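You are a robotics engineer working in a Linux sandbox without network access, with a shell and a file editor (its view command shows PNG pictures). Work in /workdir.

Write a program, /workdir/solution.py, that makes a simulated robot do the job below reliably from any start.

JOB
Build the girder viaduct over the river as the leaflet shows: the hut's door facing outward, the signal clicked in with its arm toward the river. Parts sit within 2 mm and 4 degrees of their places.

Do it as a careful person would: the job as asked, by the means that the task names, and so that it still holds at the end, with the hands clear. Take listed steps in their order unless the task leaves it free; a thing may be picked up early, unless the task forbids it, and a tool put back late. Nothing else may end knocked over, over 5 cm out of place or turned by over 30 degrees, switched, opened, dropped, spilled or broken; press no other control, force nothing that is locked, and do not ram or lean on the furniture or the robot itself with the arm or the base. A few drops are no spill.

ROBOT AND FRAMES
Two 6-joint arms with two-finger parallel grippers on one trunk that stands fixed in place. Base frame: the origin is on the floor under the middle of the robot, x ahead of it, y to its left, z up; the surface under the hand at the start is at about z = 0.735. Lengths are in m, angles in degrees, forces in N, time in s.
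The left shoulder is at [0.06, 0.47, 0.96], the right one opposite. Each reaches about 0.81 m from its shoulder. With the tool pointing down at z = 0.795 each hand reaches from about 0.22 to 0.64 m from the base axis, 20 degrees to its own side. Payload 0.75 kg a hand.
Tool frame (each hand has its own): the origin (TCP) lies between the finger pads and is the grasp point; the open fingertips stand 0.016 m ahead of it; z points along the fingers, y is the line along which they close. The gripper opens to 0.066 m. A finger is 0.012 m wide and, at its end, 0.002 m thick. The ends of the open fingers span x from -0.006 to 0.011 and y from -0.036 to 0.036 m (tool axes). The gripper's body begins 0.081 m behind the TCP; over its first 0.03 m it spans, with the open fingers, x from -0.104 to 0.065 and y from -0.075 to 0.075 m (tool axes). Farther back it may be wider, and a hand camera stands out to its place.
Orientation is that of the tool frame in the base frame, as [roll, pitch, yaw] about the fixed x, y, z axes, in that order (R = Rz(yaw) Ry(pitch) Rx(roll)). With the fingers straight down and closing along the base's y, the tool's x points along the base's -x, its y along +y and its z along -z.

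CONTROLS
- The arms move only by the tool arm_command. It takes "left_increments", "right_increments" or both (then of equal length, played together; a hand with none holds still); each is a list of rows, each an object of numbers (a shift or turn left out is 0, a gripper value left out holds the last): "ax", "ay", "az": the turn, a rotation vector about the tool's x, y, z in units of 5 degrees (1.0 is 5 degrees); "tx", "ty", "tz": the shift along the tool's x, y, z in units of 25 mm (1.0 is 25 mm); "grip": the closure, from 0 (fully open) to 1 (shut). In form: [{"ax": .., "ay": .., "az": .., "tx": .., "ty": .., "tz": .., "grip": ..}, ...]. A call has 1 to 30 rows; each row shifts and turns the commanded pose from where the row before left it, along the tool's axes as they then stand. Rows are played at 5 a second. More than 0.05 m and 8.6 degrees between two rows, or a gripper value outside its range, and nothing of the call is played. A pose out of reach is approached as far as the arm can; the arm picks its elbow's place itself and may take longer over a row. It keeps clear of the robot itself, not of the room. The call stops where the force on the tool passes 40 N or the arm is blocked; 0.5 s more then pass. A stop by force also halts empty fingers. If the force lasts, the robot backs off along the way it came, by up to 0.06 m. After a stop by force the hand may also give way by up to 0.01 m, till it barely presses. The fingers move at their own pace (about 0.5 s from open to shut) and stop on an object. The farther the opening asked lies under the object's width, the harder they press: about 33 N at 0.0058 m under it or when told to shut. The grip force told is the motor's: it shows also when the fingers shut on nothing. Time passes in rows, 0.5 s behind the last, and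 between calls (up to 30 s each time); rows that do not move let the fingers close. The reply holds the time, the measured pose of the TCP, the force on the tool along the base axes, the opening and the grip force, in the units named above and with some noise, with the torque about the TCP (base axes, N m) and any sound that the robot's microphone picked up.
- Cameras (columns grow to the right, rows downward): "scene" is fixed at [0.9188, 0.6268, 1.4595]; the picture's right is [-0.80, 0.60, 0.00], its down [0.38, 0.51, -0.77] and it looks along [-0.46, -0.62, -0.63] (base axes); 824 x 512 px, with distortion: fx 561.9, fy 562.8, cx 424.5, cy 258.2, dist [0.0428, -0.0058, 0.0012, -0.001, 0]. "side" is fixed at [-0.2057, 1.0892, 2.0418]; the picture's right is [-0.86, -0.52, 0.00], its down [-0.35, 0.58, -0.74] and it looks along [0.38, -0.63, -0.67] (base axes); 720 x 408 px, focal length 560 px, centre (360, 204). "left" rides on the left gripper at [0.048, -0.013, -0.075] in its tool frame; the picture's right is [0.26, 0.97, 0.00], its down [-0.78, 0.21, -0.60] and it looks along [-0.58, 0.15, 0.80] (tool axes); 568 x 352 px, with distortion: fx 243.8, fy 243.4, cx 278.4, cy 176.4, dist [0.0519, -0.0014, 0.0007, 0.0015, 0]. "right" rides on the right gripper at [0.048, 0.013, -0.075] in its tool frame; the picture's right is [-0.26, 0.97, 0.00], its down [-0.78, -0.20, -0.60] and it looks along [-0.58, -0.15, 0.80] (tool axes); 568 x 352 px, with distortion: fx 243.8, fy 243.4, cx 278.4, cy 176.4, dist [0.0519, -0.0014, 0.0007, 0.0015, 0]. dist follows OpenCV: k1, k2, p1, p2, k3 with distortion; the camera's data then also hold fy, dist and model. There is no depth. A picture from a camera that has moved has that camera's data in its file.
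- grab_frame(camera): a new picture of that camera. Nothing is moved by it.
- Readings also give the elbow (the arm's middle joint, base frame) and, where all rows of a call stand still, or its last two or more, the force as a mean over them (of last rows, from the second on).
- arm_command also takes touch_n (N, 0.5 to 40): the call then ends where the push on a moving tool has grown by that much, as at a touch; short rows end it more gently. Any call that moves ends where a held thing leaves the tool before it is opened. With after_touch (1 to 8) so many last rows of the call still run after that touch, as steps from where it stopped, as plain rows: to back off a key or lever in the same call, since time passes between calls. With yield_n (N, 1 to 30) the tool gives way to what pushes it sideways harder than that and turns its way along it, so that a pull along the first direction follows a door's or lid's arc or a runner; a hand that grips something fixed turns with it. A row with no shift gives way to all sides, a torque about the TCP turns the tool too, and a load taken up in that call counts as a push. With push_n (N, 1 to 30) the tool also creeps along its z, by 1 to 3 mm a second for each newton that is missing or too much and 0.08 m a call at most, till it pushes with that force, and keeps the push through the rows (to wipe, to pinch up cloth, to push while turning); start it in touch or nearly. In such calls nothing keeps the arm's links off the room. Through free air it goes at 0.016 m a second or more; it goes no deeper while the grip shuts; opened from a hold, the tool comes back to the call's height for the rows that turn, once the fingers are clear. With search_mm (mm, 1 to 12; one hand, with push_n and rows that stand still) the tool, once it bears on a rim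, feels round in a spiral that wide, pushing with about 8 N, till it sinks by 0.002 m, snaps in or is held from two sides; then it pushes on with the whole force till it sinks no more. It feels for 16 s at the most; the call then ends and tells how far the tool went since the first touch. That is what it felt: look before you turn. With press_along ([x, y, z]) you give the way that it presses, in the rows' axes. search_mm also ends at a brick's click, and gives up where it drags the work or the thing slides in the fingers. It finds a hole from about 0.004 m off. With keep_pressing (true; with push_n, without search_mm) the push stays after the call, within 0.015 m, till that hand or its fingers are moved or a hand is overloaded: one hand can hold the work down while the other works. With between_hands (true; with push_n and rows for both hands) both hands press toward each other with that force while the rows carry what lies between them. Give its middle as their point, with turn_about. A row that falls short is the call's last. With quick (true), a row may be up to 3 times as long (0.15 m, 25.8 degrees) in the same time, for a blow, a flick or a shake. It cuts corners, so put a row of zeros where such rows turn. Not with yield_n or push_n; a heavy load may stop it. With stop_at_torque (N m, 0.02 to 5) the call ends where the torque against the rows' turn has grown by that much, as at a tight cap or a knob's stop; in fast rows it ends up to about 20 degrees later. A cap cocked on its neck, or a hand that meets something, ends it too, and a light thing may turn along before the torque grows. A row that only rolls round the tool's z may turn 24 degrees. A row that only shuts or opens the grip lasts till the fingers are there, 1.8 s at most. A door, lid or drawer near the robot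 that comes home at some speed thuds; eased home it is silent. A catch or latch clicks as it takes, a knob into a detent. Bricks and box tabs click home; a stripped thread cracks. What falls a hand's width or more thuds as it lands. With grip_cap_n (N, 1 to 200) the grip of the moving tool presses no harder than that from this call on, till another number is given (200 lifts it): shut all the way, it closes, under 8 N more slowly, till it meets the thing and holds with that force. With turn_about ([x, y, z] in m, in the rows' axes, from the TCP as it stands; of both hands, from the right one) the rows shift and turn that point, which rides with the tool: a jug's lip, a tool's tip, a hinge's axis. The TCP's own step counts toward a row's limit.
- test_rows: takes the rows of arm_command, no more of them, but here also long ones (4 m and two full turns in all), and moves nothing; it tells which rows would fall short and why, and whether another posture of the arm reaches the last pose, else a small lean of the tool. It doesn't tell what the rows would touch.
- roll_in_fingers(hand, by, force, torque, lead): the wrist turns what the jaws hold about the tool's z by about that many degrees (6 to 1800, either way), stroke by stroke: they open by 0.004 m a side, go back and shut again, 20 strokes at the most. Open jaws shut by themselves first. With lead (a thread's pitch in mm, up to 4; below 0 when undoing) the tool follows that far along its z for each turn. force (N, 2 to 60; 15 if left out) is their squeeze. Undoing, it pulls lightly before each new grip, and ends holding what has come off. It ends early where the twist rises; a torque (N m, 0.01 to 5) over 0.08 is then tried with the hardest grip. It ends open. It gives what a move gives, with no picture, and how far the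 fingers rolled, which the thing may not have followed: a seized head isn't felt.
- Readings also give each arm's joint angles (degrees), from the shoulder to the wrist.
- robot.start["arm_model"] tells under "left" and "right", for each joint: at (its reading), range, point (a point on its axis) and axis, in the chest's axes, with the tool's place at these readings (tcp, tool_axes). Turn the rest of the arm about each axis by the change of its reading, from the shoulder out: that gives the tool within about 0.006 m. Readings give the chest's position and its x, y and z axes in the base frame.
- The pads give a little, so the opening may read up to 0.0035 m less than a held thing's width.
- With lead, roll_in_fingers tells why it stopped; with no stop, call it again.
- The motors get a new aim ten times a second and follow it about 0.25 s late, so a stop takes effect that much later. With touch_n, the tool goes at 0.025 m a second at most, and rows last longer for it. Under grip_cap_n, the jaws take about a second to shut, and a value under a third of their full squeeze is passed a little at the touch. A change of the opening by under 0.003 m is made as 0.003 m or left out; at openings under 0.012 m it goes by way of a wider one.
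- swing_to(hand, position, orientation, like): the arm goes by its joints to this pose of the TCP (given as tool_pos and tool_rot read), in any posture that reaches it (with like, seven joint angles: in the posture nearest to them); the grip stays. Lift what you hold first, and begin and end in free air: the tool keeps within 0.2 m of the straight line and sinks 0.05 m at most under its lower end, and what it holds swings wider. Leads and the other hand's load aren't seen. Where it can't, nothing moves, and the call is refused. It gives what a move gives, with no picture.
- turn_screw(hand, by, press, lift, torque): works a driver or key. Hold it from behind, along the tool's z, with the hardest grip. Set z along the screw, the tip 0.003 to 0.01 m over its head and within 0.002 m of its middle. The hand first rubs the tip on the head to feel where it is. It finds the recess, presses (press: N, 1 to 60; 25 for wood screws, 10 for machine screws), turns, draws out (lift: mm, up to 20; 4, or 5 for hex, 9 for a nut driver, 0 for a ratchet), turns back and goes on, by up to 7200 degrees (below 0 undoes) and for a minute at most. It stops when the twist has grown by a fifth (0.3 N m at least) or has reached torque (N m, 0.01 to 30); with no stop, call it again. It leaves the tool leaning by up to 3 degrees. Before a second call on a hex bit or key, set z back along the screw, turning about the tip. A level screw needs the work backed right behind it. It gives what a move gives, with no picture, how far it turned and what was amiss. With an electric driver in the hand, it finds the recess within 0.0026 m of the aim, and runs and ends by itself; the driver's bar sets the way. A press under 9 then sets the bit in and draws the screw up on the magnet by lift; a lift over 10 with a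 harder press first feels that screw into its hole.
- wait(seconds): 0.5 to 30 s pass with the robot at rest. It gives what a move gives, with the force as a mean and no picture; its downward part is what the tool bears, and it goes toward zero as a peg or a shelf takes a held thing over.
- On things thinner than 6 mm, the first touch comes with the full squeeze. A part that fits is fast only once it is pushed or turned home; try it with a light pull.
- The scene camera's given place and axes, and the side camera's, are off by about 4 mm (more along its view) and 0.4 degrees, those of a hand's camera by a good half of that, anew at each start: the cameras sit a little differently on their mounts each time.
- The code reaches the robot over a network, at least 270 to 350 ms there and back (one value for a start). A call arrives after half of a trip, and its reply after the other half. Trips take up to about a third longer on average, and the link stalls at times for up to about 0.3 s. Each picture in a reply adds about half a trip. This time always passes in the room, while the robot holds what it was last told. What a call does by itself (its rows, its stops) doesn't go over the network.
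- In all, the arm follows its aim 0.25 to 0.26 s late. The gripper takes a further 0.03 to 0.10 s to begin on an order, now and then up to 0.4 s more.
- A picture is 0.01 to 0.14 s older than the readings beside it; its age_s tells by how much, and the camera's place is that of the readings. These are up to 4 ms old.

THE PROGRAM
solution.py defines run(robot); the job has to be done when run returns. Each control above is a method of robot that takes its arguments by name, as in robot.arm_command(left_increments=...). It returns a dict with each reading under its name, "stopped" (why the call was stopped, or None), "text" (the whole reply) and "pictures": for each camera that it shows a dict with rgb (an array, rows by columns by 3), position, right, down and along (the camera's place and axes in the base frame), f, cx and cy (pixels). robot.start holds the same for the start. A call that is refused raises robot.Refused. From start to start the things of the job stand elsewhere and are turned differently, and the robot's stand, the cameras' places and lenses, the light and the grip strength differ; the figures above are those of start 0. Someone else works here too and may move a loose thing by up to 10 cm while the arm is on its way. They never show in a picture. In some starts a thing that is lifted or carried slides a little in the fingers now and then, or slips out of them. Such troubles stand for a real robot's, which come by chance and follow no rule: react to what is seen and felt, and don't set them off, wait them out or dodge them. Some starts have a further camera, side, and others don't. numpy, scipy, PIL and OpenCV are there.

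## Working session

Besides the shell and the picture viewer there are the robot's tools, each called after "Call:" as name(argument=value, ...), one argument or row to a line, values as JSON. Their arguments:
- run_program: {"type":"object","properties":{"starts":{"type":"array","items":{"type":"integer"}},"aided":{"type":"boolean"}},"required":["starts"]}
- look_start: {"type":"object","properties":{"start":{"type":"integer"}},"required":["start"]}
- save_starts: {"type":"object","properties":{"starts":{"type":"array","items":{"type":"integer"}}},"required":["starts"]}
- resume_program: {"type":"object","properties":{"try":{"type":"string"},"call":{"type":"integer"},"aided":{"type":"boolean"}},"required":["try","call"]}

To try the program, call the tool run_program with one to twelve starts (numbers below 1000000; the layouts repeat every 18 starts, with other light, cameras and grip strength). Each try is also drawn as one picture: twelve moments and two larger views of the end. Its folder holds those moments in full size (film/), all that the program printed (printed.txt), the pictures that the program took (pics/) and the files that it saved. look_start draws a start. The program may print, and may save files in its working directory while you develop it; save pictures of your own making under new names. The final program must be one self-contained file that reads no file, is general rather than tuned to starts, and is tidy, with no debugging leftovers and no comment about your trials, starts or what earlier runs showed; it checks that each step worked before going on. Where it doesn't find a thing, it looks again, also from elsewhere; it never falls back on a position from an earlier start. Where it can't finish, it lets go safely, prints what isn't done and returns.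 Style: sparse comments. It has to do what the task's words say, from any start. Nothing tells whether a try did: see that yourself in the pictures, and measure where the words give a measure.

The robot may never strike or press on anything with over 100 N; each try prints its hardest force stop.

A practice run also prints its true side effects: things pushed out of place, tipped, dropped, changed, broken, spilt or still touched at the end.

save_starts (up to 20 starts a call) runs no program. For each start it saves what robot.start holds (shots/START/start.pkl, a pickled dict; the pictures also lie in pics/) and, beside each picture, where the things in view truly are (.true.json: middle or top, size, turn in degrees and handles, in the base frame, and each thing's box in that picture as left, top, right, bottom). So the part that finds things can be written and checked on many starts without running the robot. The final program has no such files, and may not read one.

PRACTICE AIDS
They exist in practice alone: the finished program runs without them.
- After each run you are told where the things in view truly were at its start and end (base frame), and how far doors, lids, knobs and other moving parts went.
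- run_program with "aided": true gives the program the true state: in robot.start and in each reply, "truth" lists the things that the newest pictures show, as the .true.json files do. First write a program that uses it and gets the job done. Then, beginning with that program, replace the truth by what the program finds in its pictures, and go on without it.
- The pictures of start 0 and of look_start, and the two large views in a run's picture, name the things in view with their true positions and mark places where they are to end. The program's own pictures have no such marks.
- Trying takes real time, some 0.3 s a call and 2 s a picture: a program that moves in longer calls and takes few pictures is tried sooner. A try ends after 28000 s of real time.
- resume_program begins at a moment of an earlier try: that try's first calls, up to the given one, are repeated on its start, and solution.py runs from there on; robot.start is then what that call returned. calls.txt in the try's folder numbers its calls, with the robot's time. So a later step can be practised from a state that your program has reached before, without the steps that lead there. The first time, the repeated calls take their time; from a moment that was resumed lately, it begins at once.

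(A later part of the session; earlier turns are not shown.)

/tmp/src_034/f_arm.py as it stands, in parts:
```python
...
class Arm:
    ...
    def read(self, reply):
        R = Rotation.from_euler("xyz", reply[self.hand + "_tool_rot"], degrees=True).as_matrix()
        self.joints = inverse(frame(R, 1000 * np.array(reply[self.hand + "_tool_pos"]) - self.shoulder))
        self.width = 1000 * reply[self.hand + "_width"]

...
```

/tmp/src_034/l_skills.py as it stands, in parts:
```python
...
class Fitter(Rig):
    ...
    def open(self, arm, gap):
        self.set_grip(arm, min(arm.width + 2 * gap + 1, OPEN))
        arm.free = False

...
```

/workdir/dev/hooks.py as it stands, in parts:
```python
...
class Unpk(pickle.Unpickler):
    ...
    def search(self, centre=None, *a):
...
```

```bash
cd /workdir && cat src/k_plan.py
```

```text
# ---------------------------------------------------------------- planning

RUN_UP = 36.0
GAPS = (7.0, 4.0)  # between an open finger and the part
PASS = 9.0  # the cost of a change of hands
WALLS = {"short girder": 26, "short deck": 12}  # height of the abutment's wall, past which these have to sink
GRASPS = {}


def backed(T, distance):
    return shifted(T, -distance * T[..., :3, 2])


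def leaned(T, pivots, angle):
    """These tool poses, tipped sideways about these points."""
    R = expm(unit(np.cross(UP, T[:, :3, 1])) * angle)
    return frame(R, pivots - (R @ pivots[..., None])[..., 0]) @ T


def gripper_solids(hand, width):
    return np.concatenate([FINGERS[s].solids + (0, s * width / 2, 0) for s in SIDES] + [PALMS[hand].solids])


def overlap(kind, G, opening):
    """How deep a gripper in these poses on a part reaches into it."""
    bulk = MODELS[kind].solids[np.ptp(MODELS[kind].solids, axis=1).min(1) > 1.4]
    tips = np.concatenate([FINGER_STUDS[s][0][::2] + (0, s * opening / 2, 0) for s in SIDES])
    marks = PART_STUDS[kind][::1 + len(PART_STUDS[kind]) // 130]
    return np.maximum(depth_in(bulk, apply(G, tips)).max(1), depth_in(gripper_solids("left", opening), apply(inv(G), marks)).max(1))


def grasps(kind):
    """Poses of the tool on a part that hold it and can be backed out of, with their widths and costs."""
    if kind not in GRASPS:
        centre, found = FILLING[kind].mean(0), []
        for axis, width, points in HOLDS[kind]:
            angle, k = np.array(list(itertools.product(range(0, 360, 10), range(len(points))))).T
            R = np.roll(np.eye(3), axis - 1, 0) @ rot(1, angle * DEG)
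            R, pinch = np.r_[R, R @ rot(2, np.pi)], np.array(points, float)[np.tile(k, 2)]
            G = frame(R, pinch - R @ PINCH)
            for back, opening, depth in ((0, width, 1.3), (12, width + 8, -1), (24, width + 8, -1)):
                free = overlap(kind, backed(G, back), opening) < depth
                G, pinch = G[free], pinch[free]
            lever = np.linalg.norm((pinch - centre) * (1, 1, 0.3), axis=1)
            found.append((G, np.full(len(G), width), (lever / 22) ** 2 + (width > 50)))
        GRASPS[kind] = [np.concatenate(column) for column in zip(*found)]
    return GRASPS[kind]


def strain(arm, T):
    """The cost of taking these tool poses, by how near the joints come to their limits."""
    q = arm.solve(T)
    room = leeway(q) / DEG
    return np.where(room > 0, 3 * np.maximum(1 - room / 18, 0) ** 2 + 2 * np.maximum(5 - room, 0) + (q[..., 3] / 1.5) ** 2, np.inf)


def access(arm, T, widths, terrain, lift, care):
    """The cost of reaching into these tool poses and of lifting from them, and the gap that the open fingers can have."""
    cost = np.max([strain(arm, U) for U in (T, backed(T, RUN_UP), shifted(T, lift * UP))], 0)
    cost += care * np.maximum(50 - arm.solve(T)[:, 2] / DEG, 0) ** 2  # a stretched arm moves by jerks
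    gap = np.full(len(T), GAPS[0])
    for width in np.unique(widths):
        k = np.nonzero(np.isfinite(cost) & (widths == width))[0]
        shut = terrain.room(T[k], *probe(arm.hand, width)) > 0
        cost[k[~shut]], k = np.inf, k[shut]

        def free(k, spare, extra):
            points, levels = probe(arm.hand, width + 2 * spare)
            ok = np.ones(len(k), bool)
            for back, more in ((0, 0), (0.4 * RUN_UP, 0), (RUN_UP, 1)):
                ok[ok] = terrain.room(backed(T[k[ok]], back), points, levels + np.where(levels, extra, 0) + more) > 0
            return ok

        tight = k[~free(k, GAPS[0], 0)]
        gap[tight] = GAPS[1]
        cost[tight] += np.where(free(tight, GAPS[1], 0), 4, np.inf)
        k = np.setdiff1d(k, tight)
        for extra, price in ((1, 2), (2, 0.7)):
            ok = free(k, GAPS[0], extra)
            cost[k[~ok]] += price
            k = k[ok]
    return cost, gap


class Reach:
    """For each grasp the best way in which an arm can bring it to a part at this pose, leaning sideways if it has to."""

    def __init__(self, arm, kind, pose, poses, widths, terrain, picking):
        straight = pose @ poses
        manner = (RUN_UP, 0.003) if picking else (max(RUN_UP, WALLS.get(kind, 0) + 23), 0.04)
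        self.cost, self.gaps = access(arm, straight, widths, terrain, *manner)
        pivots = apply(straight, PINCH[None])[:, 0] if picking else np.tile(pose[:3, 3], (len(poses), 1))
        self.tools = straight.copy()
        leans = (6, 12, 19, 26) if picking else (4, 8, 12, 16) if "girder" in kind else (3, 6)
        for lean in np.outer(leans, SIDES).ravel():
            price = abs(lean) * (0.4 if picking or "girder" in kind else 1)
            k = np.nonzero(self.cost > price + 2)[0]
            if not len(k):
                break
            T = leaned(straight[k], pivots[k], lean * DEG)
            cost, gaps = access(arm, T, widths[k], terrain, *manner)
            for i in np.nonzero(cost + price < self.cost[k])[0]:
                fingers = inv(pose) @ np.array([backed(T[i], back) for back in (0, 12)])
                if not picking or overlap(kind, fingers, min(widths[k[i]] + 2 * gaps[i], OPEN)).max() < -2:
                    self.cost[k[i]], self.gaps[k[i]], self.tools[k[i]] = cost[i] + price, gaps[i], T[i]


class Plan:
    """The cheapest way to take a part from where it is to one of some goals, passing it from hand to hand as often as needed."""

    def __init__(self, rig, body, goals, terrain, passes=3):
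        self.rig, self.body, self.terrain, self.air = rig, body, terrain, None
        self.poses, self.widths, self.costs = grasps(body.kind)
        if body.arm:
            self.poses, self.widths = np.r_[self.poses, [inv(body.local)]], np.r_[self.widths, body.arm.gripped]
            self.costs = np.r_[self.costs, 0]
        self.picks, self.ends, layer = {}, {}, {}
        for arm in rig.arms.values():
            if body.arm:
                cost = np.r_[np.full(len(self.costs) - 1, np.inf), 0 if arm is body.arm else np.inf]
            else:
                self.picks[arm] = Reach(arm, body.kind, body.pose, self.poses, self.widths, terrain, True)
                cost = self.picks[arm].cost + 0.3 * self.costs + self.grudge(arm, "take")
            layer[arm] = cost, [[(arm, k, None)] for k in range(len(cost))]
        self.cost, self.legs = np.inf, []
        for count in range(passes + 1):
            for arm, (so_far, legs) in layer.items():
                k = np.nonzero(so_far < self.cost)[0]
                for goal in goals if len(k) else ():
                    end = Reach(arm, body.kind, goal, self.poses[k], self.widths[k], terrain, False)
                    total = so_far[k] + end.cost + (self.costs + 40 * (self.widths < 6) + self.grudge(arm, "set"))[k]
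                    i = total.argmin()
                    if total[i] < self.cost:
                        self.cost, self.legs, self.gap = total[i], legs[k[i]], end.gaps[i]
                        self.goal, self.end = goal, end.tools[i] @ inv(self.poses[k[i]])
            if self.cost < PASS * (count + 1) + 3 or count == passes:
                break
            layer = {rig.other(arm): self.passed(arm, *state) for arm, state in layer.items()}

    def grudge(self, arm, deed):
        """A cost for grasps like those with which this deed has failed before."""
        failed = [G for a, d, G in self.body.failures if a is arm and d == deed]
        return sum(((15 if deed == "set" else 7) * (np.abs((self.poses - G)[:, :3] * (1, 1, 1, 0.03)).max((1, 2)) < 0.25) for G in failed), 0 * self.costs)

    def meetings(self):
        """Poses of the part between the two shoulders, over the mat, at which it could change hands."""
        front = self.rig.world.board.pose[0, 3] - 150
        places = [(x, y, MAT + z) for x, y, z in ((front, 0, 100), (front, -90, 120), (front, 90, 120), (front - 20, 0, 170))]
        R = Rotation.random(1200, random_state=1).as_matrix()
        air = frame(R, np.tile(places, (300, 1)) - R @ self.body.model.middle)
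        return air[self.terrain.room(air, PART_STUDS[self.body.kind], np.array(4)) > 0]

    def aloft(self, arm, k):
        """For each meeting and each of these grasps, the cost of holding the part there."""
        cost = np.zeros((len(self.air), len(k)), np.float32)
        bulk = PALMS[arm.hand].solids.reshape(-1, 3)
        for n in np.array_split(np.arange(len(self.air)), 1 + len(k) // 40):
            T = self.air[n, None] @ self.poses[k]
            own = np.maximum(strain(arm, T), strain(arm, backed(T, RUN_UP))) + 0.01 * (self.air[n, None, 2, 3] - MAT)
            ok = np.isfinite(own)
            own[ok] += np.where(self.terrain.room(backed(T[ok], 15), bulk, np.array(4)) > 0, 0, np.inf)
            cost[n] = own
        return cost

    def passed(self, giver, so_far, legs):
        """The cost of each grasp of the other hand after one more pass, and the legs that lead to it."""
        taker = self.rig.other(giver)
        best, ways = np.full(len(so_far), np.inf), [None] * len(so_far)
        sources = []
        for k in np.argsort(so_far)[:min(600, np.isfinite(so_far).sum())]:
            apart = np.abs((self.poses[sources] - self.poses[k])[:, :3] * (1, 1, 1, 0.03)).max((1, 2), initial=0)
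            if len(sources) < 70 and (apart > 0.25).all():
                sources.append(k)
        if not sources:
            return best, ways
        takes = np.arange(len(grasps(self.body.kind)[0]))
        if self.air is None:
            self.air = self.meetings()
            self.holding = {arm: self.aloft(arm, np.arange(len(self.poses))) for arm in (giver, taker)}
        fee = PASS + 0.3 * self.costs[takes] + self.grudge(taker, "pass")[takes]
        for k in sources:
            both = self.holding[taker][:, takes] + self.holding[giver][:, k, None]
            total = so_far[k] + fee + both.min(0, initial=np.inf)
            n = np.nonzero((total < best[takes]) & (self.poses[takes, :3, 2] @ self.poses[k, :3, 2] < 0.4))[0]
            apart = self.apart(giver, k, n)
            total[n] += np.where(apart > 5, 0.3 * np.maximum(14 - apart, 0), np.inf)
            for i in n[total[n] < best[n]]:
                best[i], ways[i] = total[i], legs[k] + [(taker, i, self.air[both[:, i].argmin()])]
        return best, ways

    def apart(self, giver, k, takes):
        """The least distance between the grippers when a part goes from one of these grasps to the others."""
        least = np.full(len(takes), 99.0)
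        for width in np.unique(self.widths[takes]):
            for giving, taking in ((0, 2 * GAPS[0]), (2 * GAPS[0], 0)):
                n = np.nonzero((self.widths[takes] == width) & (least > 5))[0]
                points = apply(inv(self.poses[k]) @ self.poses[takes[n]], probe(self.rig.other(giver).hand, width + taking)[0][::4])
                solids = gripper_solids(giver.hand, self.widths[k] + giving)
                near = ((points > solids.min((0, 1)) - 15) & (points < solids.max((0, 1)) + 15)).all(2)
                distance = np.full(near.shape, 99.0)
                distance[near] = -depth_in(solids, points[near])
                least[n] = np.minimum(least[n], distance.min(1))
        return least
```

```bash
cd /workdir && cat src/l_skills.py
```

```text
# ---------------------------------------------------------------- handling a part

SPARE = np.array([0.3, 1.3, 0.8, 0.5, 0.5, 0.6]) * DEG  # more than the play of each joint
AROUND = rot(2, np.arange(12) * 30 * DEG)[:, :, 0]
PECKS = 14
SWERVE = 0.2  # the hand swings outward by this much over the last millimetres down


def sole(kind):
    points = PART_STUDS[kind]
    return points[points[:, 2] < 0.1]


class Fitter(Rig):
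    """Takes, passes and sets parts."""

    def glide(self, arm, goal, step=6):
        start = arm.pose()
        d = offset(start, goal)
        count = int(np.linalg.norm(d * (1, 1, 1, 150, 150, 150)) / step) + 2
        self.follow(arm, arm.solve(np.array([nudged(start, d * t) for t in eased(count)])))

    def line_up(self, arm, goal, back, sides):
        """Stops behind the goal and a little aside, so that no joint has to turn back on the way in; gives that side."""
        q = arm.solve(goal)
        starts = arm.solve(np.array([shifted(goal, back + side) for side in sides]))
        runs, straight = q - starts, q - arm.solve(shifted(goal, back))
        merit = np.where(np.abs(straight) > 0.4 * DEG, runs * np.sign(straight), np.abs(runs))
        k = np.argmax((merit[:, [0, 1, 2, 4]] / (0.15, 0.4, max(0.6, 0.35 / np.sin((q[2] - KINK) / 2)), 0.6)).min(1))
        LOG("   side", sides[k], "runs", runs[k] / DEG, "straight", straight / DEG)  #dev
        start, top = starts[k], starts[k] - np.sign(runs[k]) * np.maximum(SPARE, np.abs(runs[k]) * 10 / np.linalg.norm(back))
        rise = max(0, (arm.pose(start) - arm.pose())[:3, 3] @ unit(back))
        clear = arm.solve(shifted(arm.pose(), rise * unit(back)))
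        legs = [np.linspace(a, b, 2 + int(np.abs(b - a).max() / (2.5 * DEG)) + 1)[1:] for a, b in ((arm.joints, clear), (clear, top))]
        aims = self.aims_for(arm, np.concatenate(legs[int(rise == 0):] + [np.linspace(top, start, 7)]))
        a, b = forward(aims[-2:])  # the controller saves up small turns: leave it half way between its limits
        centred = inverse(nudged(b, np.r_[0, 0, 0, 0.27 * DEG * unit(offset(a, b)[3:])]))
        self.command(arm, np.insert(aims, -1, centred, 0))
        return sides[k]

    def inch(self, arm, target, point, way=UP):
        """Shifts a point that rides with the tool to the target, above all across the way, turning no main joint back."""
        miss = target - apply(arm.pose(arm.arrival), point[None])[0]
        A = forward(arm.aim)
        turns = (inverse(shifted(np.array([A] * 3), np.eye(3) / 10)) - arm.aim)[:, :3].T
        moves, weights = np.linalg.pinv(turns) * np.sign(arm.drag[:3]), np.eye(3) - 0.65 * np.outer(way, way)
        move = moves @ nnls(weights @ moves, weights @ miss)[0]
        shares = np.linspace(0, 1, 2 + int(np.linalg.norm(move) / 3.5))[1:]
        self.command(arm, np.array([inverse(shifted(A, move * t)) for t in shares]))

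    def set_grip(self, arm, width):
        self.command(arm, np.array([arm.aim]), width)

    def check(self, arm, body, mm, deg):
        """Looks at a part that may have moved about this much, also from a spotting hand; tells whether it was seen well."""
        self.world.loosen(body, mm, deg)
        best = 0
        for hand in [arm.hand] + ([self.spotter.hand] if self.spotter else []):
            self.look(hand, body)
            best = max(best, body.support or 0)
        return best >= SURE

    def post(self, arm):
        """Has the other hand watch what this one holds."""
        if not self.spotter:
            self.spotter = self.go_and_see([self.other(arm)], arm.held)
        return self.spotter

    def watch(self, arm, mm, deg):
        """Makes sure how the held part lies in the fingers."""
        body = arm.held
        if not (self.check(arm, body, mm, deg) or self.post(arm) and self.check(arm, body, 2, 5)):
            body.unwanted = True
            raise Trouble("it is not clear how the %s lies in the hand" % body.kind)

    def idle(self):
        return [arm for arm in self.arms.values() if not arm.held]

    def examine(self, body):
        """Looks at a loose part from close by; counts it as missing unless it shows well."""
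        seen = 0
        for _ in range(3):
            arm = self.go_and_see(self.idle(), body) if seen < 2 else None
            if arm:
                seen += self.check(arm, body, *((0.3, 0.5) if seen else (1.5, 2)))
        body.misses = 0
        if not seen:
            self.world.lose(body)

    def verify(self, body, arm=None):
        """Looks whether a built part sits in its place, first from where this arm is; if not, it counts as loose."""
        votes, needed = 0, 1 + body.suspect
        for _ in range(3 + needed):
            arm = arm or self.go_and_see(self.idle(), body)
            body.misses = 0
            if arm:
                self.look(arm.hand, body)
                votes += -1 if self.world.amiss(body) else (body.support or 0) >= SURE
            arm = None
            if not -2 < votes < needed:
                break
        LOG("   verified", body.kind, votes)  #dev
        body.misses, body.suspect = 0, False
        if votes < 0:
            body.step = None
            self.examine(body)

    def open(self, arm, gap):
        self.set_grip(arm, min(arm.width + 2 * gap + 1, OPEN))
        arm.free = False

    def withdraw(self, arm, distance=RUN_UP):
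        self.glide(arm, backed(arm.pose(), distance), 5)

    def run_up(self, arm, body, grasp, opening):
        """How far behind a grasp the open fingers have to stop to be well clear of things."""
        backs = RUN_UP + 13 * np.arange(4)
        poses = np.array([backed(grasp, back) for back in backs])
        q, terrain, shape = arm.solve(body.pose @ poses), self.terrain(), probe(arm.hand, opening)
        possible = (leeway(q) > 2 * DEG) & ~self.blocked(arm, q, terrain, shape, 1)
        clear = 1 + 2 * (overlap(body.kind, poses, opening) < -9) + ~self.blocked(arm, q, terrain, shape, 2)
        return backs[np.argmax(possible * clear)]

    def take(self, arm, body, grasp, width, gap):
        """Shuts the fingers on a part, from this pose of the tool on it."""
        planned, opening = body.pose @ grasp, min(width + 2 * gap, OPEN)
        run = self.run_up(arm, body, grasp, opening)
        self.travel(arm, arm.solve(backed(planned, run)), grip=opening)
        if not self.check(arm, body, 1, 1.5):
            if not body.arm:
                self.world.lose(body)
            raise Trouble("the %s is not where it was" % body.kind)
        goal = body.pose @ grasp
        if np.linalg.norm(offset(planned, goal) * (1, 1, 1, 60, 60, 60)) > 14:
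            raise Trouble("the %s has moved" % body.kind)
        try:
            way, near = goal[:3, 2], run - 14
            side = self.line_up(arm, goal, -near * way, 2.2 * AROUND @ goal[:3, :3].T)
            for back in [*np.linspace(near, 5, 1 + int(near / 10))[1:], 0]:
                self.inch(arm, goal[:3, 3] - back * way + back / near * side, np.zeros(3), way)
            miss = (inv(goal) @ arm.pose())[:3, 3]  #dev
            try:
                self.set_grip(arm, 0)
            except Trouble:
                self.set_grip(arm, 0)
            LOG("shut", arm.width, width, miss, run)  #dev
            if not -3.5 < arm.width - width < 1.5 + 0.1 * width or arm.width < 1.5:
                raise Trouble("the fingers did not shut on the " + body.kind)
        except Trouble:
            self.set_grip(arm, opening)
            self.withdraw(arm, run)
            if body.local is not None:
                self.world.loosen(body, 3, 5)
            raise

    def pick(self, plan):
        (arm, k, _), body = plan.legs[0], plan.body
        grasp = inv(body.pose) @ plan.picks[arm].tools[k]
        self.park(self.other(arm))
        body.failures.append((arm, "take", plan.poses[k]))
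        self.take(arm, body, grasp, plan.widths[k], plan.picks[arm].gaps[k])
        body.failures.pop()
        self.world.attach(body, arm, plan.poses[k])
        self.glide(arm, shifted(arm.pose(), 28 * UP), 5)
        self.watch(arm, 0.3, 1)

    def hand_over(self, plan):
        (taker, k, air), body = plan.legs[1], plan.body
        giver = body.arm
        self.park(taker)
        body.failures.append((taker, "pass", plan.poses[k]))
        self.travel(giver, giver.solve(air @ inv(body.local)))
        self.check(giver, body, 1, 3)
        self.take(taker, body, plan.poses[k], plan.widths[k], GAPS[0])
        body.failures.pop()
        self.world.attach(body, taker, plan.poses[k])
        self.open(giver, GAPS[0])
        self.withdraw(giver)
        self.park(giver)
        self.watch(taker, 0.5, 2)

    def bearers(self, step):
        return [b for b in self.world.parts if b.step in BEARERS.get(step, ())]

    def laden(self, body):
        return any(body in self.bearers(b.step) for b in self.world.parts)

    def distrust(self, step):
        for body in self.bearers(step):
            body.suspect = True

    def bedding(self, step):
        """How far the parts on which this one will rest stand off their own places."""
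        kind, place = LEAFLET[step]
        feet, shifts = apply(self.world.river.pose @ place, sole(kind)) - UP, [np.zeros(3)]
        for body in self.bearers(step):
            if body.misses > 2 and not self.laden(body):
                raise Trouble("the %s under the %s may have been disturbed" % (body.kind, kind))
            seat = self.world.misfit(body, body.step)[1]
            under = feet[depth_in(body.model.solids, apply(inv(seat), feet)) > -2]
            shifts.append((apply(body.pose @ inv(seat), under) - under).mean(0) * (1, 1, 0))
        return np.mean(shifts[1:] or shifts, 0)

    def peck(self, arm, body, place, trim, fresh):
        """Lowers the held part once onto its place, given in the river's frame; tells whether it has gone in."""
        river, feet = self.world.river, sole(body.kind)
        wall = WALLS.get(body.kind, POCKET_DEPTH)
        sides = 2.6 * AROUND if wall == POCKET_DEPTH else np.array([(-0.073 * (wall + 7) * np.sign(place[0, 3]), v, 0) for v in range(-5, 6)])

        def miss():
            return offset(river.pose @ place, body.pose)

        def lower(height, aside=0):
            self.inch(arm, (river.pose @ place)[:3, 3] + height * UP + trim + aside, body.local[:3, 3])
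            LOG("      ", height, degs(miss()))  #dev

        for _ in range(3):
            goal = shifted(river.pose @ place, POCKET_DEPTH * UP + trim) @ inv(body.local)
            room = leeway(arm.solve(np.array([goal, shifted(goal, (wall + 14) * UP)]))).min()
            if np.linalg.norm(offset(goal, arm.pose())[3:]) > 12 * DEG or room < -DEG:
                raise Trouble("the %s has turned in the fingers" % body.kind)
            side = self.line_up(arm, goal, (wall + 7) * UP, sides @ river.pose[:3, :3].T)
            if not fresh:
                self.watch(arm, 0.5, 2.5)
                fresh = True
            LOG("   top", degs(miss()))  #dev
            ends = np.cross(miss()[3:], feet @ body.pose[:3, :3].T)
            if np.abs(ends[:, :2]).max() < 0.3 and np.abs(miss()[3:5]).max() < 0.9 * DEG:
                break
        for height in sorted({wall + 8.5, wall + 5.5, wall + 2.5, min(wall + 2.5, 20.5), 11.5, 8.5, POCKET_DEPTH}, reverse=True):
            arm.free = height > POCKET_DEPTH
            lower(height, side * (height - POCKET_DEPTH) / (wall + 7))
            if POCKET_DEPTH < height < wall < height + 6:
                self.watch(arm, 0.3, 2)
            if miss()[2] > height + 4 or np.abs(miss()[3:]).max() > 2 * DEG:
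                arm.free = False
                return False
        for height in (2.5, 1, 0):
            lower(height)
            if self.snapped and body.kind == "signal":
                return True
            if miss()[2] > 5:
                break
            self.watch(arm, 0.7, 2.5)
            proud = (apply(inv(river.pose) @ body.pose, feet) - apply(place, feet))[:, 2].max()
            LOG("   proud", proud, degs(miss()))  #dev
            if proud < 3.2:
                return body.kind != "signal" or self.click(arm)
            if proud > 5:
                break
        return False

    def click(self, arm):
        """Presses straight down, harder and harder, until the click is heard."""
        rest = arm.joints
        lean = arm.jacobian()[2] / -STIFFNESS
        for force in range(8, 35, 4):
            if not self.snapped:
                self.command(arm, np.linspace(arm.aim, rest + force * lean, 4)[1:])
                LOG("   press", force, (arm.joints - rest) / DEG, force * lean / DEG, degs(offset(arm.pose(rest), arm.pose())))  #dev
                if np.linalg.norm((arm.pose() - arm.pose(rest))[:2, 3]) > 5:
                    break
        self.command(arm, np.linspace(arm.aim, rest, 5)[1:])
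        self.world.jolt()
        return self.snapped

    def seat(self, plan, step):
        world, body, arm = self.world, plan.body, plan.body.arm
        place = inv(world.river.pose) @ plan.end
        wall = WALLS.get(body.kind, POCKET_DEPTH)
        body.failures.append((arm, "set", inv(body.local)))
        self.park(self.other(arm))
        self.travel(arm, arm.solve(shifted(plan.end, (wall + 20) * UP) @ inv(body.local)))
        arm.dip = 25
        self.snapped &= body.kind != "signal"
        trim = SWERVE * unit((arm.base.local[:3, 3] - body.pose[:3, 3]) * (1, 1, 0))
        try:
            self.watch(arm, 0.5, 1.5)
            for n in range(PECKS):
                if n == 2:
                    self.glide(arm, shifted(arm.pose(), (wall + 13) * UP), 5)
                    arm.dip = wall + 20
                    self.post(arm)
                vary = 0.25 * np.sqrt(max(n - 4, 0)) * rot(2, 2.4 * n)[:, 0]
                aim = shifted(place, (self.bedding(step) + vary) @ world.river.pose[:3, :3])
                if self.peck(arm, body, aim, trim, n == 0):
                    break
                miss = offset(world.river.pose @ aim, body.pose)[:3]
                trim = trim - np.clip(miss, -1.2, 1.2) * (1, 1, 0) * (miss[2] < POCKET_DEPTH + 1) / (n + 4)
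            else:
                raise Trouble("the %s does not go in" % body.kind)
        except Trouble:
            self.distrust(step)
            self.back_off(arm, wall + 20)
            raise
        finally:
            arm.dip = 0
        LOG("IN", body.kind, "after", n + 1, "trim", trim)  #dev
        body.failures.pop()
        self.let_go(arm, plan.gap, world.misfit(body, step)[1], step)
        self.verify(body, arm)
        if body.step is None and (body.local is None or world.misfit(body, step)[0] > 1):
            self.distrust(step)
            raise Trouble("the %s does not sit right" % body.kind)
        LOG("   misfit", degs(offset(world.misfit(body, step)[1], body.pose)))  #dev

    def lay_down(self, plan):
        body, arm = plan.body, plan.body.arm
        self.park(self.other(arm))
        self.travel(arm, arm.solve(shifted(plan.end, 25 * UP) @ inv(body.local)))
        spare = 1.5 if self.check(arm, body, 1, 3) else 6
        self.glide(arm, shifted(plan.end, 10 * UP) @ inv(body.local), 4)
        self.inch(arm, plan.end[:3, 3] + spare * UP, body.local[:3, 3])
        self.let_go(arm, plan.gap, plan.goal)
        if not self.check(arm, body, 1, 1.5):
            self.examine(body)

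    def let_go(self, arm, gap, rest, step=None):
        """Leaves the held part, which should come to rest in this pose; it is in doubt until it has been seen there."""
        body, arm.held = arm.held, None
        body.unwanted, body.suspect, body.step, body.misses = False, False, step, 2
        self.world.put(body, rest, spread(0.3, 0.5), self.world.river)
        self.open(arm, gap)
        self.park(self.other(arm))
        self.withdraw(arm)
```

```bash
cd /workdir && cat src/m_main.py; cat dev/hooks.py
```

```text
# ---------------------------------------------------------------- the job

PATIENCE = 7000  # seconds


class Builder(Fitter):
    """Finds the kit and builds it up, step by step."""

    def overhead(self):
        """The free space if anything might stand anywhere."""
        terrain = self.terrain()
        terrain.layers = np.maximum(terrain.layers, MAT + 125)
        return terrain

    def rise(self, arm, terrain):
        """Takes a hand up by the shortest way into the free space of this terrain."""
        shape, T = probe(arm.hand, arm.width), arm.pose()
        inward = unit((arm.base.local[:3, 3] - T[:3, 3]) * (1, 1, 0))
        moves = sorted((h * UP + d * inward for h in range(0, 300, 30) for d in (0, 50, 110)), key=np.linalg.norm)
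        postures = limited(arm.solve(np.array([shifted(T, move) for move in moves])))
        postures = postures[~self.blocked(arm, postures, terrain, shape, 1)]
        if not len(postures) or np.abs(postures[0] - arm.joints).max() > DEG:
            self.travel(arm, postures[0] if len(postures) else PARKED)

    def survey(self, points, count):
        """Pictures from above that show these points from several sides."""
        rng, terrain = self.world.rng, self.overhead()
        options = []
        for arm in self.arms.values():
            self.rise(arm, terrain)
            spots = points[rng.permutation(len(points))[:min(24, 2 * count)]]
            q = np.concatenate([self.viewpoints(arm, spot, rng.uniform(250, 285) / np.sin(dip * DEG), [dip], terrain)
                                for spot in spots for dip in (55, 75)])
            q = q[rng.permutation(len(q))[:700]]
            sharp, lines = self.sightlines(arm, q, points)
            options += [(arm, *option) for option in zip(q, np.minimum(sharp / 0.75, 1) ** 2, lines)]
        if not options:
            return []
        sharp, lines = (np.array([option[k] for option in options], np.float32) for k in (2, 3))
        need, chosen = np.ones_like(sharp), []
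        for _ in range(count):
            k = np.argmax((sharp * need).sum(1))
            chosen.append(options[k][:2])
            alike = np.exp(((lines * lines[k]).sum(2) - 1) / 0.15)
            need *= 1 - sharp[k] * (0.55 + 0.42 * alike)
        views = []
        for arm in self.arms.values():
            todo = [q for owner, q in chosen if owner is arm]
            if todo:
                self.park(self.other(arm))
            while todo:
                k = np.argmin([np.abs(q - arm.joints).sum() for q in todo])
                self.travel(arm, todo.pop(k), terrain, grip=14)
                views.append(self.look(arm.hand))
        return views

    def missing(self):
        return [b for b in self.world.parts if b.local is None]

    def loose(self):
        return [b for b in self.world.parts if b.local is not None and b.step is None]

    def held(self):
        return next((b for b in self.world.parts if b.arm), None)

    def open_steps(self):
        return sorted(set(range(len(LEAFLET))) - {b.step for b in self.world.parts})

    def search(self, centre=None, radius=130):
        """Looks for the missing parts around a place, or all over the table."""
        world = self.world
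        local = grid(np.arange(-490, 491, 28), np.arange(-230, 181, 28), 0).reshape(-1, 3)
        points = apply(world.river.pose, local[(local[:, 1] < 116) | (np.abs(local[:, 0]) > 210)])
        if centre is not None:
            distance = np.linalg.norm((points - centre)[:, :2], axis=1)
            points = points[distance < distance.min() + radius]
        views = self.survey(points, 14 if centre is None else 4)
        if centre is None:
            for arm in self.arms.values():
                self.park(arm)
        views.append(self.look("scene"))
        low, high = points.min(0)[:2] - 20, points.max(0)[:2] + 20
        for sure, again in ((0.7, False), (0.62, False), (0.56, True)):
            if again and doubtful:
                views += self.survey(np.array([fit.pose[:3, 3] for fit in doubtful]), 1 + 2 * min(len(doubtful), 3))
            elif again:
                break
            for view in views:
                self.restate(view)
            doubtful = find_parts(world, views, self.terrain(), low, high, sure)
            LOG("search", centre, sure, "missing", [b.kind for b in self.missing()], [(f.kind, round(float(f.support), 2)) for f in doubtful])  #dev
            if not self.missing():
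                break
        if centre is None:
            self.clutter = np.maximum(self.fixtures, strange_things(world, views))
            cv2.imwrite("clutter.png", np.uint8(np.clip((self.terrain().bare - 725) * 2.5, 0, 255))[::-1, ::-1])  #dev

    def get_bearings(self):
        world = self.world
        views = {camera: View(picture) for camera, picture in self.robot.start["pictures"].items()}
        for hand in HANDS:
            world.track(views[hand], hand, world.jaws[hand])
        for turn in (0, 30, 55, None):
            if lock_on_river(world, views):
                break
            if turn is None:
                raise Trouble("the river scene is nowhere to be seen")
            for side, arm in zip(SIDES, self.arms.values()):
                self.rise(arm, self.overhead())
                self.travel(arm, PARKED + np.array([side * turn, 0, -20, 0, 15, 0]) * DEG, self.overhead())
            views = {camera: self.picture(camera) for camera in views}
        for camera, view in views.items():
            world.observe(view, camera)
        self.search()

    def take_stock(self):
        """Follows up on parts that seem to have moved, and brings the list of what is built up to date."""
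        world = self.world
        for body in world.parts[::-1]:
            if body.step is not None and not self.laden(body):
                urgent = not self.held() or body in self.bearers(self.open_steps()[0])
                if urgent and (body.suspect or body.misses > 1):
                    LOG("suspect", body.kind, body.step, body.misses)  #dev
                    self.verify(body)
            elif body in self.loose() and not self.held() and body.misses > 1:
                LOG("suspect", body.kind, body.step, body.misses)  #dev
                self.examine(body)
        for body in self.missing():
            if body.local is None and body.last is not None and not self.held():
                centre, body.last = body.last, None
                self.search(centre)
        for step, (kind, _) in enumerate(LEAFLET):
            borne = len(self.bearers(step)) == len(BEARERS.get(step, ()))
            for body in world.parts:
                if body.step == step and not borne:
                    body.step = None
            for body in self.loose():
                fast = not body.arm and (kind != "signal" or self.snapped)
                if body.kind == kind and borne and fast and step in self.open_steps() and world.misfit(body, step)[0] < 1:
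                    body.step = step

    def covering(self, kind, pose, margin, others):
        """The highest of these parts that stands on or over a part in this pose, or within the margin of it."""
        points = apply(pose, PART_STUDS[kind])
        for other in sorted(others, key=lambda b: -b.pose[2, 3]):
            d = apply(other.pose, PART_STUDS[other.kind])[:, None] - points
            if ((np.linalg.norm(d[..., :2], axis=2) < margin) & (d[..., 2] > 0)).any():
                return other
        return None

    def clearings(self, body):
        """Some poses in which this part could be left on the mat, away from the others."""
        world, terrain = self.world, self.terrain([body])
        spots = apply(world.river.pose, grid(np.arange(-340, 341, 20), np.arange(-180, 81, 20), 0).reshape(-1, 3))
        rests = [rest for rest, tipping in RESTS[body.kind] if tipping > 12 * DEG]
        poses = frame(rot(2, world.rng.uniform(0, 2 * np.pi, 2000)), spots[world.rng.integers(len(spots), size=2000)])
        poses = poses @ np.array(rests)[world.rng.integers(len(rests), size=2000) * (world.rng.random(2000) < 0.5)]
        points = apply(poses, PART_STUDS[body.kind])
        margin = (terrain.layers[(slice(None), *terrain.cells(points))].max(2) < MAT + 2).sum(0)
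        margin[np.abs(terrain.bare[terrain.cells(points)] - MAT).max(1) > 2] = 0
        order = np.argsort(np.linalg.norm(poses[:, :3, 3] - body.pose[:3, 3], axis=1) - 200 * np.minimum(margin, 5))
        return poses[order[margin[order] > 2][:150:5]]

    def carry_on(self, plan, finish):
        """Does the next leg of a plan."""
        LOG("PLAN", self.open_steps()[:1], plan.body.kind, "aside" * plan.body.unwanted, DESC(plan))  #dev
        if not plan.legs:
            if not plan.body.arm:
                self.world.lose(plan.body)
            raise Trouble("there is no way to move the " + plan.body.kind)
        if not plan.body.arm:
            self.pick(plan)
        elif len(plan.legs) > 1:
            self.hand_over(plan)
        else:
            finish(plan)

    def clear_away(self, body):
        body.unwanted = True
        self.carry_on(Plan(self, body, self.clearings(body), self.terrain([body]), 1), self.lay_down)

    def advance(self, step):
        """Does the next thing that this step of the leaflet needs."""
        kind, place = LEAFLET[step]
        goals, held = self.world.river.pose @ place @ TWINS[kind], self.held()
        if held and (held.unwanted or held.kind != kind or len(held.failures) > 2 + held.excused):
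            held.excused = len(held.failures)
            return self.clear_away(held)
        bodies = [held] if held else [b for b in self.loose() if b.kind == kind]
        if not bodies:
            self.search()
            raise Trouble("no %s was in sight" % kind)
        squatter = self.covering(kind, goals[0], 11, [b for b in self.loose() if not b.arm])
        if squatter and (held or squatter.kind != kind):
            return self.clear_away(held or self.uppermost(squatter))
        bodies.sort(key=lambda b: -(inv(self.world.river.pose) @ b.pose)[0, 3] * np.sign(place[0, 3]))
        plans = []
        for body in [squatter] if squatter else bodies:
            if all(plan.cost > PASS for plan in plans):
                plans.append(Plan(self, body, goals, self.terrain([body])))
        plan = min(plans, key=lambda p: p.cost)
        if not held and self.uppermost(plan.body) is not plan.body:
            return self.clear_away(self.uppermost(plan.body))
        if not plan.legs:
            return self.clear_away(held or self.hindrance(plan.body, goals))
        plan.body.unwanted = False
        self.carry_on(plan, lambda last: self.seat(last, step))
        DUMP("s%d" % (step + 1), self) if plan.body.step == step else None  #dev

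    def uppermost(self, body):
        """This part, or the topmost of the loose ones that lie on it."""
        higher = [b for b in self.loose() if apply(b.pose, FILLING[b.kind])[:, 2].mean() > apply(body.pose, FILLING[body.kind])[:, 2].mean() + 2]
        top = self.covering(body.kind, body.pose, 3, higher)
        return self.uppermost(top) if top else body

    def hindrance(self, body, goals):
        """A neighbour without which this part could be brought to its goal, else the part itself."""
        others = [b for b in self.loose() if b is not body]
        others.sort(key=lambda b: min(np.linalg.norm((b.pose - T)[:2, 3]) for T in (body.pose, goals[0])))
        return next((b for b in others[:3] if Plan(self, body, goals, self.terrain([body, b]), 2).legs), body)

    def inspect(self):
        """Looks the finished work over."""
        parts = self.world.parts
        self.survey(np.array([body.pose[:3, 3] for body in parts]), 4)
        LOG("INSPECT", [round(float(self.world.misfit(b, b.step)[0]), 1) for b in parts], [b.misses for b in parts])  #dev
        for body in parts:
            body.suspect |= self.world.amiss(body)
        self.take_stock()

    def build(self):
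        setbacks = np.zeros(len(LEAFLET) + 1)
        while setbacks.max() < 12 and self.clock < PATIENCE:
            try:
                self.take_stock()
                if not self.open_steps():
                    self.inspect()
                if not self.open_steps():
                    return
                setbacks[self.open_steps()[0]] += 0.2
                self.advance(self.open_steps()[0])
            except Exception as trouble:
                print("Trying again:", trouble)
                LOG("TROUBLE", trouble if isinstance(trouble, Trouble) else "BUG " + traceback.format_exc())  #dev
                setbacks[(self.open_steps() + [-1])[0]] += 1

    def knock_off(self):
        """Puts down what is still held and takes the hands away."""
        for _ in range(10):
            try:
                if self.held():
                    self.clear_away(self.held())
                    continue
                for arm in self.arms.values():
                    self.park(arm)
                return
            except Exception as trouble:
                print("While clearing up:", trouble)


def run(robot):
    builder = Builder(robot)
    try:
        builder.get_bearings()
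        DUMP("s0", builder)  #dev
        builder.build()
    except Trouble as trouble:
        print("Stopped:", trouble)
    builder.knock_off()
    left = [LEAFLET[step][0] for step in builder.open_steps()]
    print("Not built in: " + ", ".join(left) if left else "The viaduct is built.")

import pickle, time, traceback, io, copy
np.set_printoptions(suppress=True, precision=1, linewidth=200)
FITS = []; SPENT = {}
TAPE, RECS, T0 = [], [], [time.time(), 0.0]
def degs(d): return " ".join("%.1f" % x for x in np.r_[d[:3], d[3:] / DEG])
def DESC(p):
    out = ['%s w%.0f c%s' % (a.hand[0], p.widths[k], np.round(apply(p.poses[k], PINCH[None])[0]).astype(int).tolist()) for a, k, _ in p.legs]
    if p.legs:
        a, k, _ = p.legs[-1]; T = p.end @ p.poses[k]
        out.append('lean %.0f tilt %.0f lee %.0f elb %.0f gap %.0f' % (np.linalg.norm(offset(p.end, p.goal)[3:]) / DEG, np.arccos(-T[2, 2]) / DEG, leeway(a.solve(T)) / DEG, a.solve(T)[2] / DEG, p.gap))
    return ' > '.join(out) + ' cost %.1f' % p.cost
def LOG(*a):
    with open("log.txt", "a") as f:
        print("%4d %5.0f %4.0f" % (len(TAPE), T0[1], time.time() - T0[0]), *[round(float(x), 2) if isinstance(x, (float, np.floating)) else x for x in a], file=f)
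def REC(*a): RECS.append(copy.deepcopy(a))
class Pk(pickle.Pickler):
    def persistent_id(self, o):
        if isinstance(o, Model):
            for k, m in list(MODELS.items()) + [(("F", s), m) for s, m in FINGERS.items()] + [(("P", s), m) for s, m in PALMS.items()] + [(("U", 0), UPPER_ARM), (("L", 0), FOREARM)]:
                if m is o: return ("model", k)
        if isinstance(o, type) and globals().get(o.__name__) is o and o.__module__ == Model.__module__: return ("class", o.__name__)
        if isinstance(o, Proxy): return ("none", 0)
    def reducer_override(self, o):
        if isinstance(o, View):
            d = dict(o.__dict__, distances=None, maps={}); d["rgb"] = o.rgb.astype(np.float16)
            return (object.__new__, (View,), d)
        return NotImplemented
def DUMP(name, o):
    with open(name + ".pkl", "wb") as f: Pk(f).dump(o)
    LOG("dumped", name)
class Proxy:
    def __init__(s, robot): s._r = robot; s.start = robot.start; s.Refused = robot.Refused
    def __getattr__(s, name):
        f = getattr(s._r, name)
        def call(**k):
            if time.time() - T0[0] > LIMIT[0]: raise SystemError("dev time limit")
            t = time.time(); r = f(**k); t = time.time() - t; T0[1] = r.get("clock", T0[1])
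            with open("tape.bin", "ab") as o: pickle.dump((name, k, r, t), o)
            TAPE.append((name, k, {a: b for a, b in r.items() if a != "pictures"})); SPENT[name] = SPENT.get(name, 0) + t; return r
        return call
class Unpk(pickle.Unpickler):
    def persistent_load(self, p):
        if p[0] == "none": return None
        if p[0] == "class": return globals()[p[1]]
        k = p[1]
        return MODELS[k] if isinstance(k, str) else {"F": FINGERS, "P": PALMS, "U": [UPPER_ARM], "L": [FOREARM]}[k[0]][k[1]]
def LOAD(f, robot):
    rig = Unpk(open("/workdir/runs/" + f + ".pkl", "rb")).load(); rig.robot = robot
    for v in getattr(rig, "lenses", {}).values(): v.rgb = v.rgb.astype(np.float32)
    if not hasattr(rig, "lenses"):
        st = pickle.load(open("/workdir/shots/%d/start.pkl" % (int(f.split("/")[0].split("start")[1]) % 18), "rb"))
        rig.lenses = {h: View(st["pictures"][h]) for h in HANDS}; rig.spotter, rig.snapped, rig.clock, rig.fixtures = None, False, 0, rig.clutter
        for a in rig.arms.values(): a.dip = 0
        for b in rig.world.parts: b.unwanted, b.excused = False, 0
    return rig
def wrapped(inner):
    def run(robot):
        T0[0] = time.time(); TAPE.clear(); RECS.clear()
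        try: inner(Proxy(robot))
        except Exception:
            LOG(traceback.format_exc()); print(traceback.format_exc()[-350:])
        finally:
            LOG("end, MB", __import__("resource").getrusage(0).ru_maxrss // 1024, "cpu", time.process_time(), {k: int(v) for k, v in SPENT.items()}); pickle.dump((robot.start, TAPE), open("tape.pkl", "wb")); pickle.dump(RECS, open("recs.pkl", "wb"))
    return run
def SHOW(w, v):
    im = (255 * (cv2.resize(v.rgb, None, fx=2, fy=2, interpolation=cv2.INTER_CUBIC).clip(0, 255) / 255) ** .75).astype(np.uint8)
    for _, e, _ in w.sight(v, v.camera, w.bodies()):
        for q, c in zip(e.pixel, e.measure(2.5).match(np.zeros(len(e)), .8)[0]):
            cv2.circle(im, tuple(((q + .5) * 8 - 2).astype(int)), 4, (255, 0, 255) if c > .4 else (0, 255, 255), -1, cv2.LINE_AA, 2)
    cv2.imwrite("o%04d.jpg" % len(TAPE), im[..., ::-1], [1, 88])
def TRUE(w, body):
    T = [t for t in TAPE[-1][2].get("truth", []) if t["name"].split()[-1] == body.kind.split()[-1]]
    c = apply(body.pose, body.model.middle[None])[0]
    if T:
        t = min(T, key=lambda t: np.linalg.norm(np.array(t["centre"]) * 1000 - c))
        LOG("   true", t["centre"], t["yaw"], t["tilt"], "est", c, np.arctan2(body.pose[1, 0], body.pose[0, 0]) / DEG, np.arccos(min(1, body.pose[2, 2])) / DEG)

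import fcntl, ctypes, gc
def gated(inner):
    def search(self, centre=None, *a):
        f = None
        while f is None:
            for k in range(3):
                g = open("/tmp/gate%d" % k, "w")
                try: fcntl.flock(g, fcntl.LOCK_EX | fcntl.LOCK_NB); f = g; break
                except OSError: g.close()
            else: __import__("select").select([], [], [], 2)
        try: return inner(self, centre, *a)
        finally:
            FITS[:] = []; gc.collect(); ctypes.CDLL("libc.so.6").malloc_trim(0)
            if f: f.close()
    return search
Builder.search = gated(Builder.search)
LIMIT = [6000]
```

```bash
cd /workdir && cat > dev/lint.py <<'E'
import ast,glob,collections,builtins,re
src=''.join(open(f).read() for f in sorted(glob.glob('/workdir/src/*.py')))
src=''.join(l for l in src.splitlines(True) if not l.rstrip().endswith('#dev'))
t=ast.parse(src)
load=collections.Counter(); store=collections.defaultdict(list); aload=collections.Counter(); astore=collections.defaultdict(list)
for n in ast.walk(t):
    if isinstance(n,ast.Name):
        if isinstance(n.ctx,ast.Load): load[n.id]+=1
        else: store[n.id].append(n.lineno)
    elif isinstance(n,ast.Attribute):
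        if isinstance(n.ctx,ast.Load): aload[n.attr]+=1
        else: astore[n.attr].append(n.lineno)
    elif isinstance(n,(ast.FunctionDef,ast.ClassDef)): store[n.name].append(n.lineno)
    elif isinstance(n,ast.arg): store[n.arg].append(n.lineno)
    elif isinstance(n,ast.alias): store[(n.asname or n.name)].append(0)
    elif isinstance(n,ast.ExceptHandler) and n.name: store[n.name].append(n.lineno)
print('unused names',[(k,v) for k,v in store.items() if not load[k] and not aload[k] and k!='_'])
print('undefined',[k for k in load if k not in store and not hasattr(builtins,k)])
print('unread attrs',[(k,v) for k,v in astore.items() if not aload[k]])
for f in ast.walk(t):
    if isinstance(f,ast.FunctionDef):
        L={n.id for n in ast.walk(f) if isinstance(n,ast.Name) and isinstance(n.ctx,ast.Load)}
        S={n.id for n in ast.walk(f) if isinstance(n,ast.Name) and not isinstance(n.ctx,ast.Load)}|{a.arg for a in f.args.args}
        u=S-L-{'_','self'}
        if u: print('unused local',f.name,u)
calls=collections.defaultdict(list)
for n in ast.walk(t):
    if isinstance(n,ast.Call):
        nm=n.func.id if isinstance(n.func,ast.Name) else n.func.attr if isinstance(n.func,ast.Attribute) else None
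        calls[nm].append(n)
def defs():
    for c in t.body:
        if isinstance(c,ast.FunctionDef): yield c.name,c,0
        if isinstance(c,ast.ClassDef):
            for f in c.body:
                if isinstance(f,ast.FunctionDef): yield (c.name if f.name=='__init__' else f.name),f,1
for nm,f,m in defs():
    A=[a.arg for a in f.args.args][m:]
    for i in range(len(A)-len(f.args.defaults),len(A)):
        used=[len(c.args)>i or any(isinstance(a,ast.Starred) for a in c.args) or any(k.arg==A[i] for k in c.keywords) for c in calls[nm]]
        if not any(used): print('never given',nm,A[i])
        elif all(used): print('always given',nm,A[i])
L=src.splitlines()
print(len(L),'lines; >125:',[(i+1,len(l)) for i,l in enumerate(L) if len(l)>130])
print('comments',sum(1 for l in L if re.search(r'(^|\s)# ',l)),'docstrings',src.count('"""')//2)
E
python dev/lint.py; grep -n "source\|\.share\|View(" -r dev/*.py | head -20
```

```text
unused names [('__len__', [561])]
undefined []
unread attrs [('source', [193]), ('share', [1307]), ('ends', [1781])]
unused local lock_on_river {'share'}
always given frame R
never given View pose
never given Edges gap
always given support shift
never given support width
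always given Rigid local
never given doubt other
never given terrain extra
never given viewpoints extra
never given river_guesses cell
never given Volume voxel
always given glide step
never given search radius
2448 lines; >125: [(633, 132), (645, 132), (884, 135), (1354, 134), (1496, 132), (1618, 143), (1634, 138), (1693, 132), (1718, 131), (1807, 155), (1861, 132), (1902, 134), (2073, 142), (2392, 145)]
comments 52 docstrings 122
dev/ba.py:17:views=[View(v[2],c) for v,c in zip(V,cams)]
dev/ba.py:60:            src=M[names[k]].source[e.index]; s,a,b=src[:,:3].astype(int).T; t=src[:,3:4]; d=dV[names[k]]
dev/hooks.py:53:        rig.lenses = {h: View(st["pictures"][h]) for h in HANDS}; rig.spotter, rig.snapped, rig.clock, rig.fixtures = None, False, 0, rig.clutter
dev/hooks.py:64:            LOG("end, MB", __import__("resource").getrusage(0).ru_maxrss // 1024, "cpu", time.process_time(), {k: int(v) for k, v in SPENT.items()}); pickle.dump((robot.start, TAPE), open("tape.pkl", "wb")); pickle.dump(RECS, open("recs.pkl", "wb"))
dev/lib.py:62:            v=View(r['pictures'][k['camera']]); v.camera=k['camera']; w.observe(v,v.camera); v.arms=w.moving(v.camera); V.append(v)
dev/replay.py:35:    print('MB',__import__("resource").getrusage(0).ru_maxrss//1024)
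```

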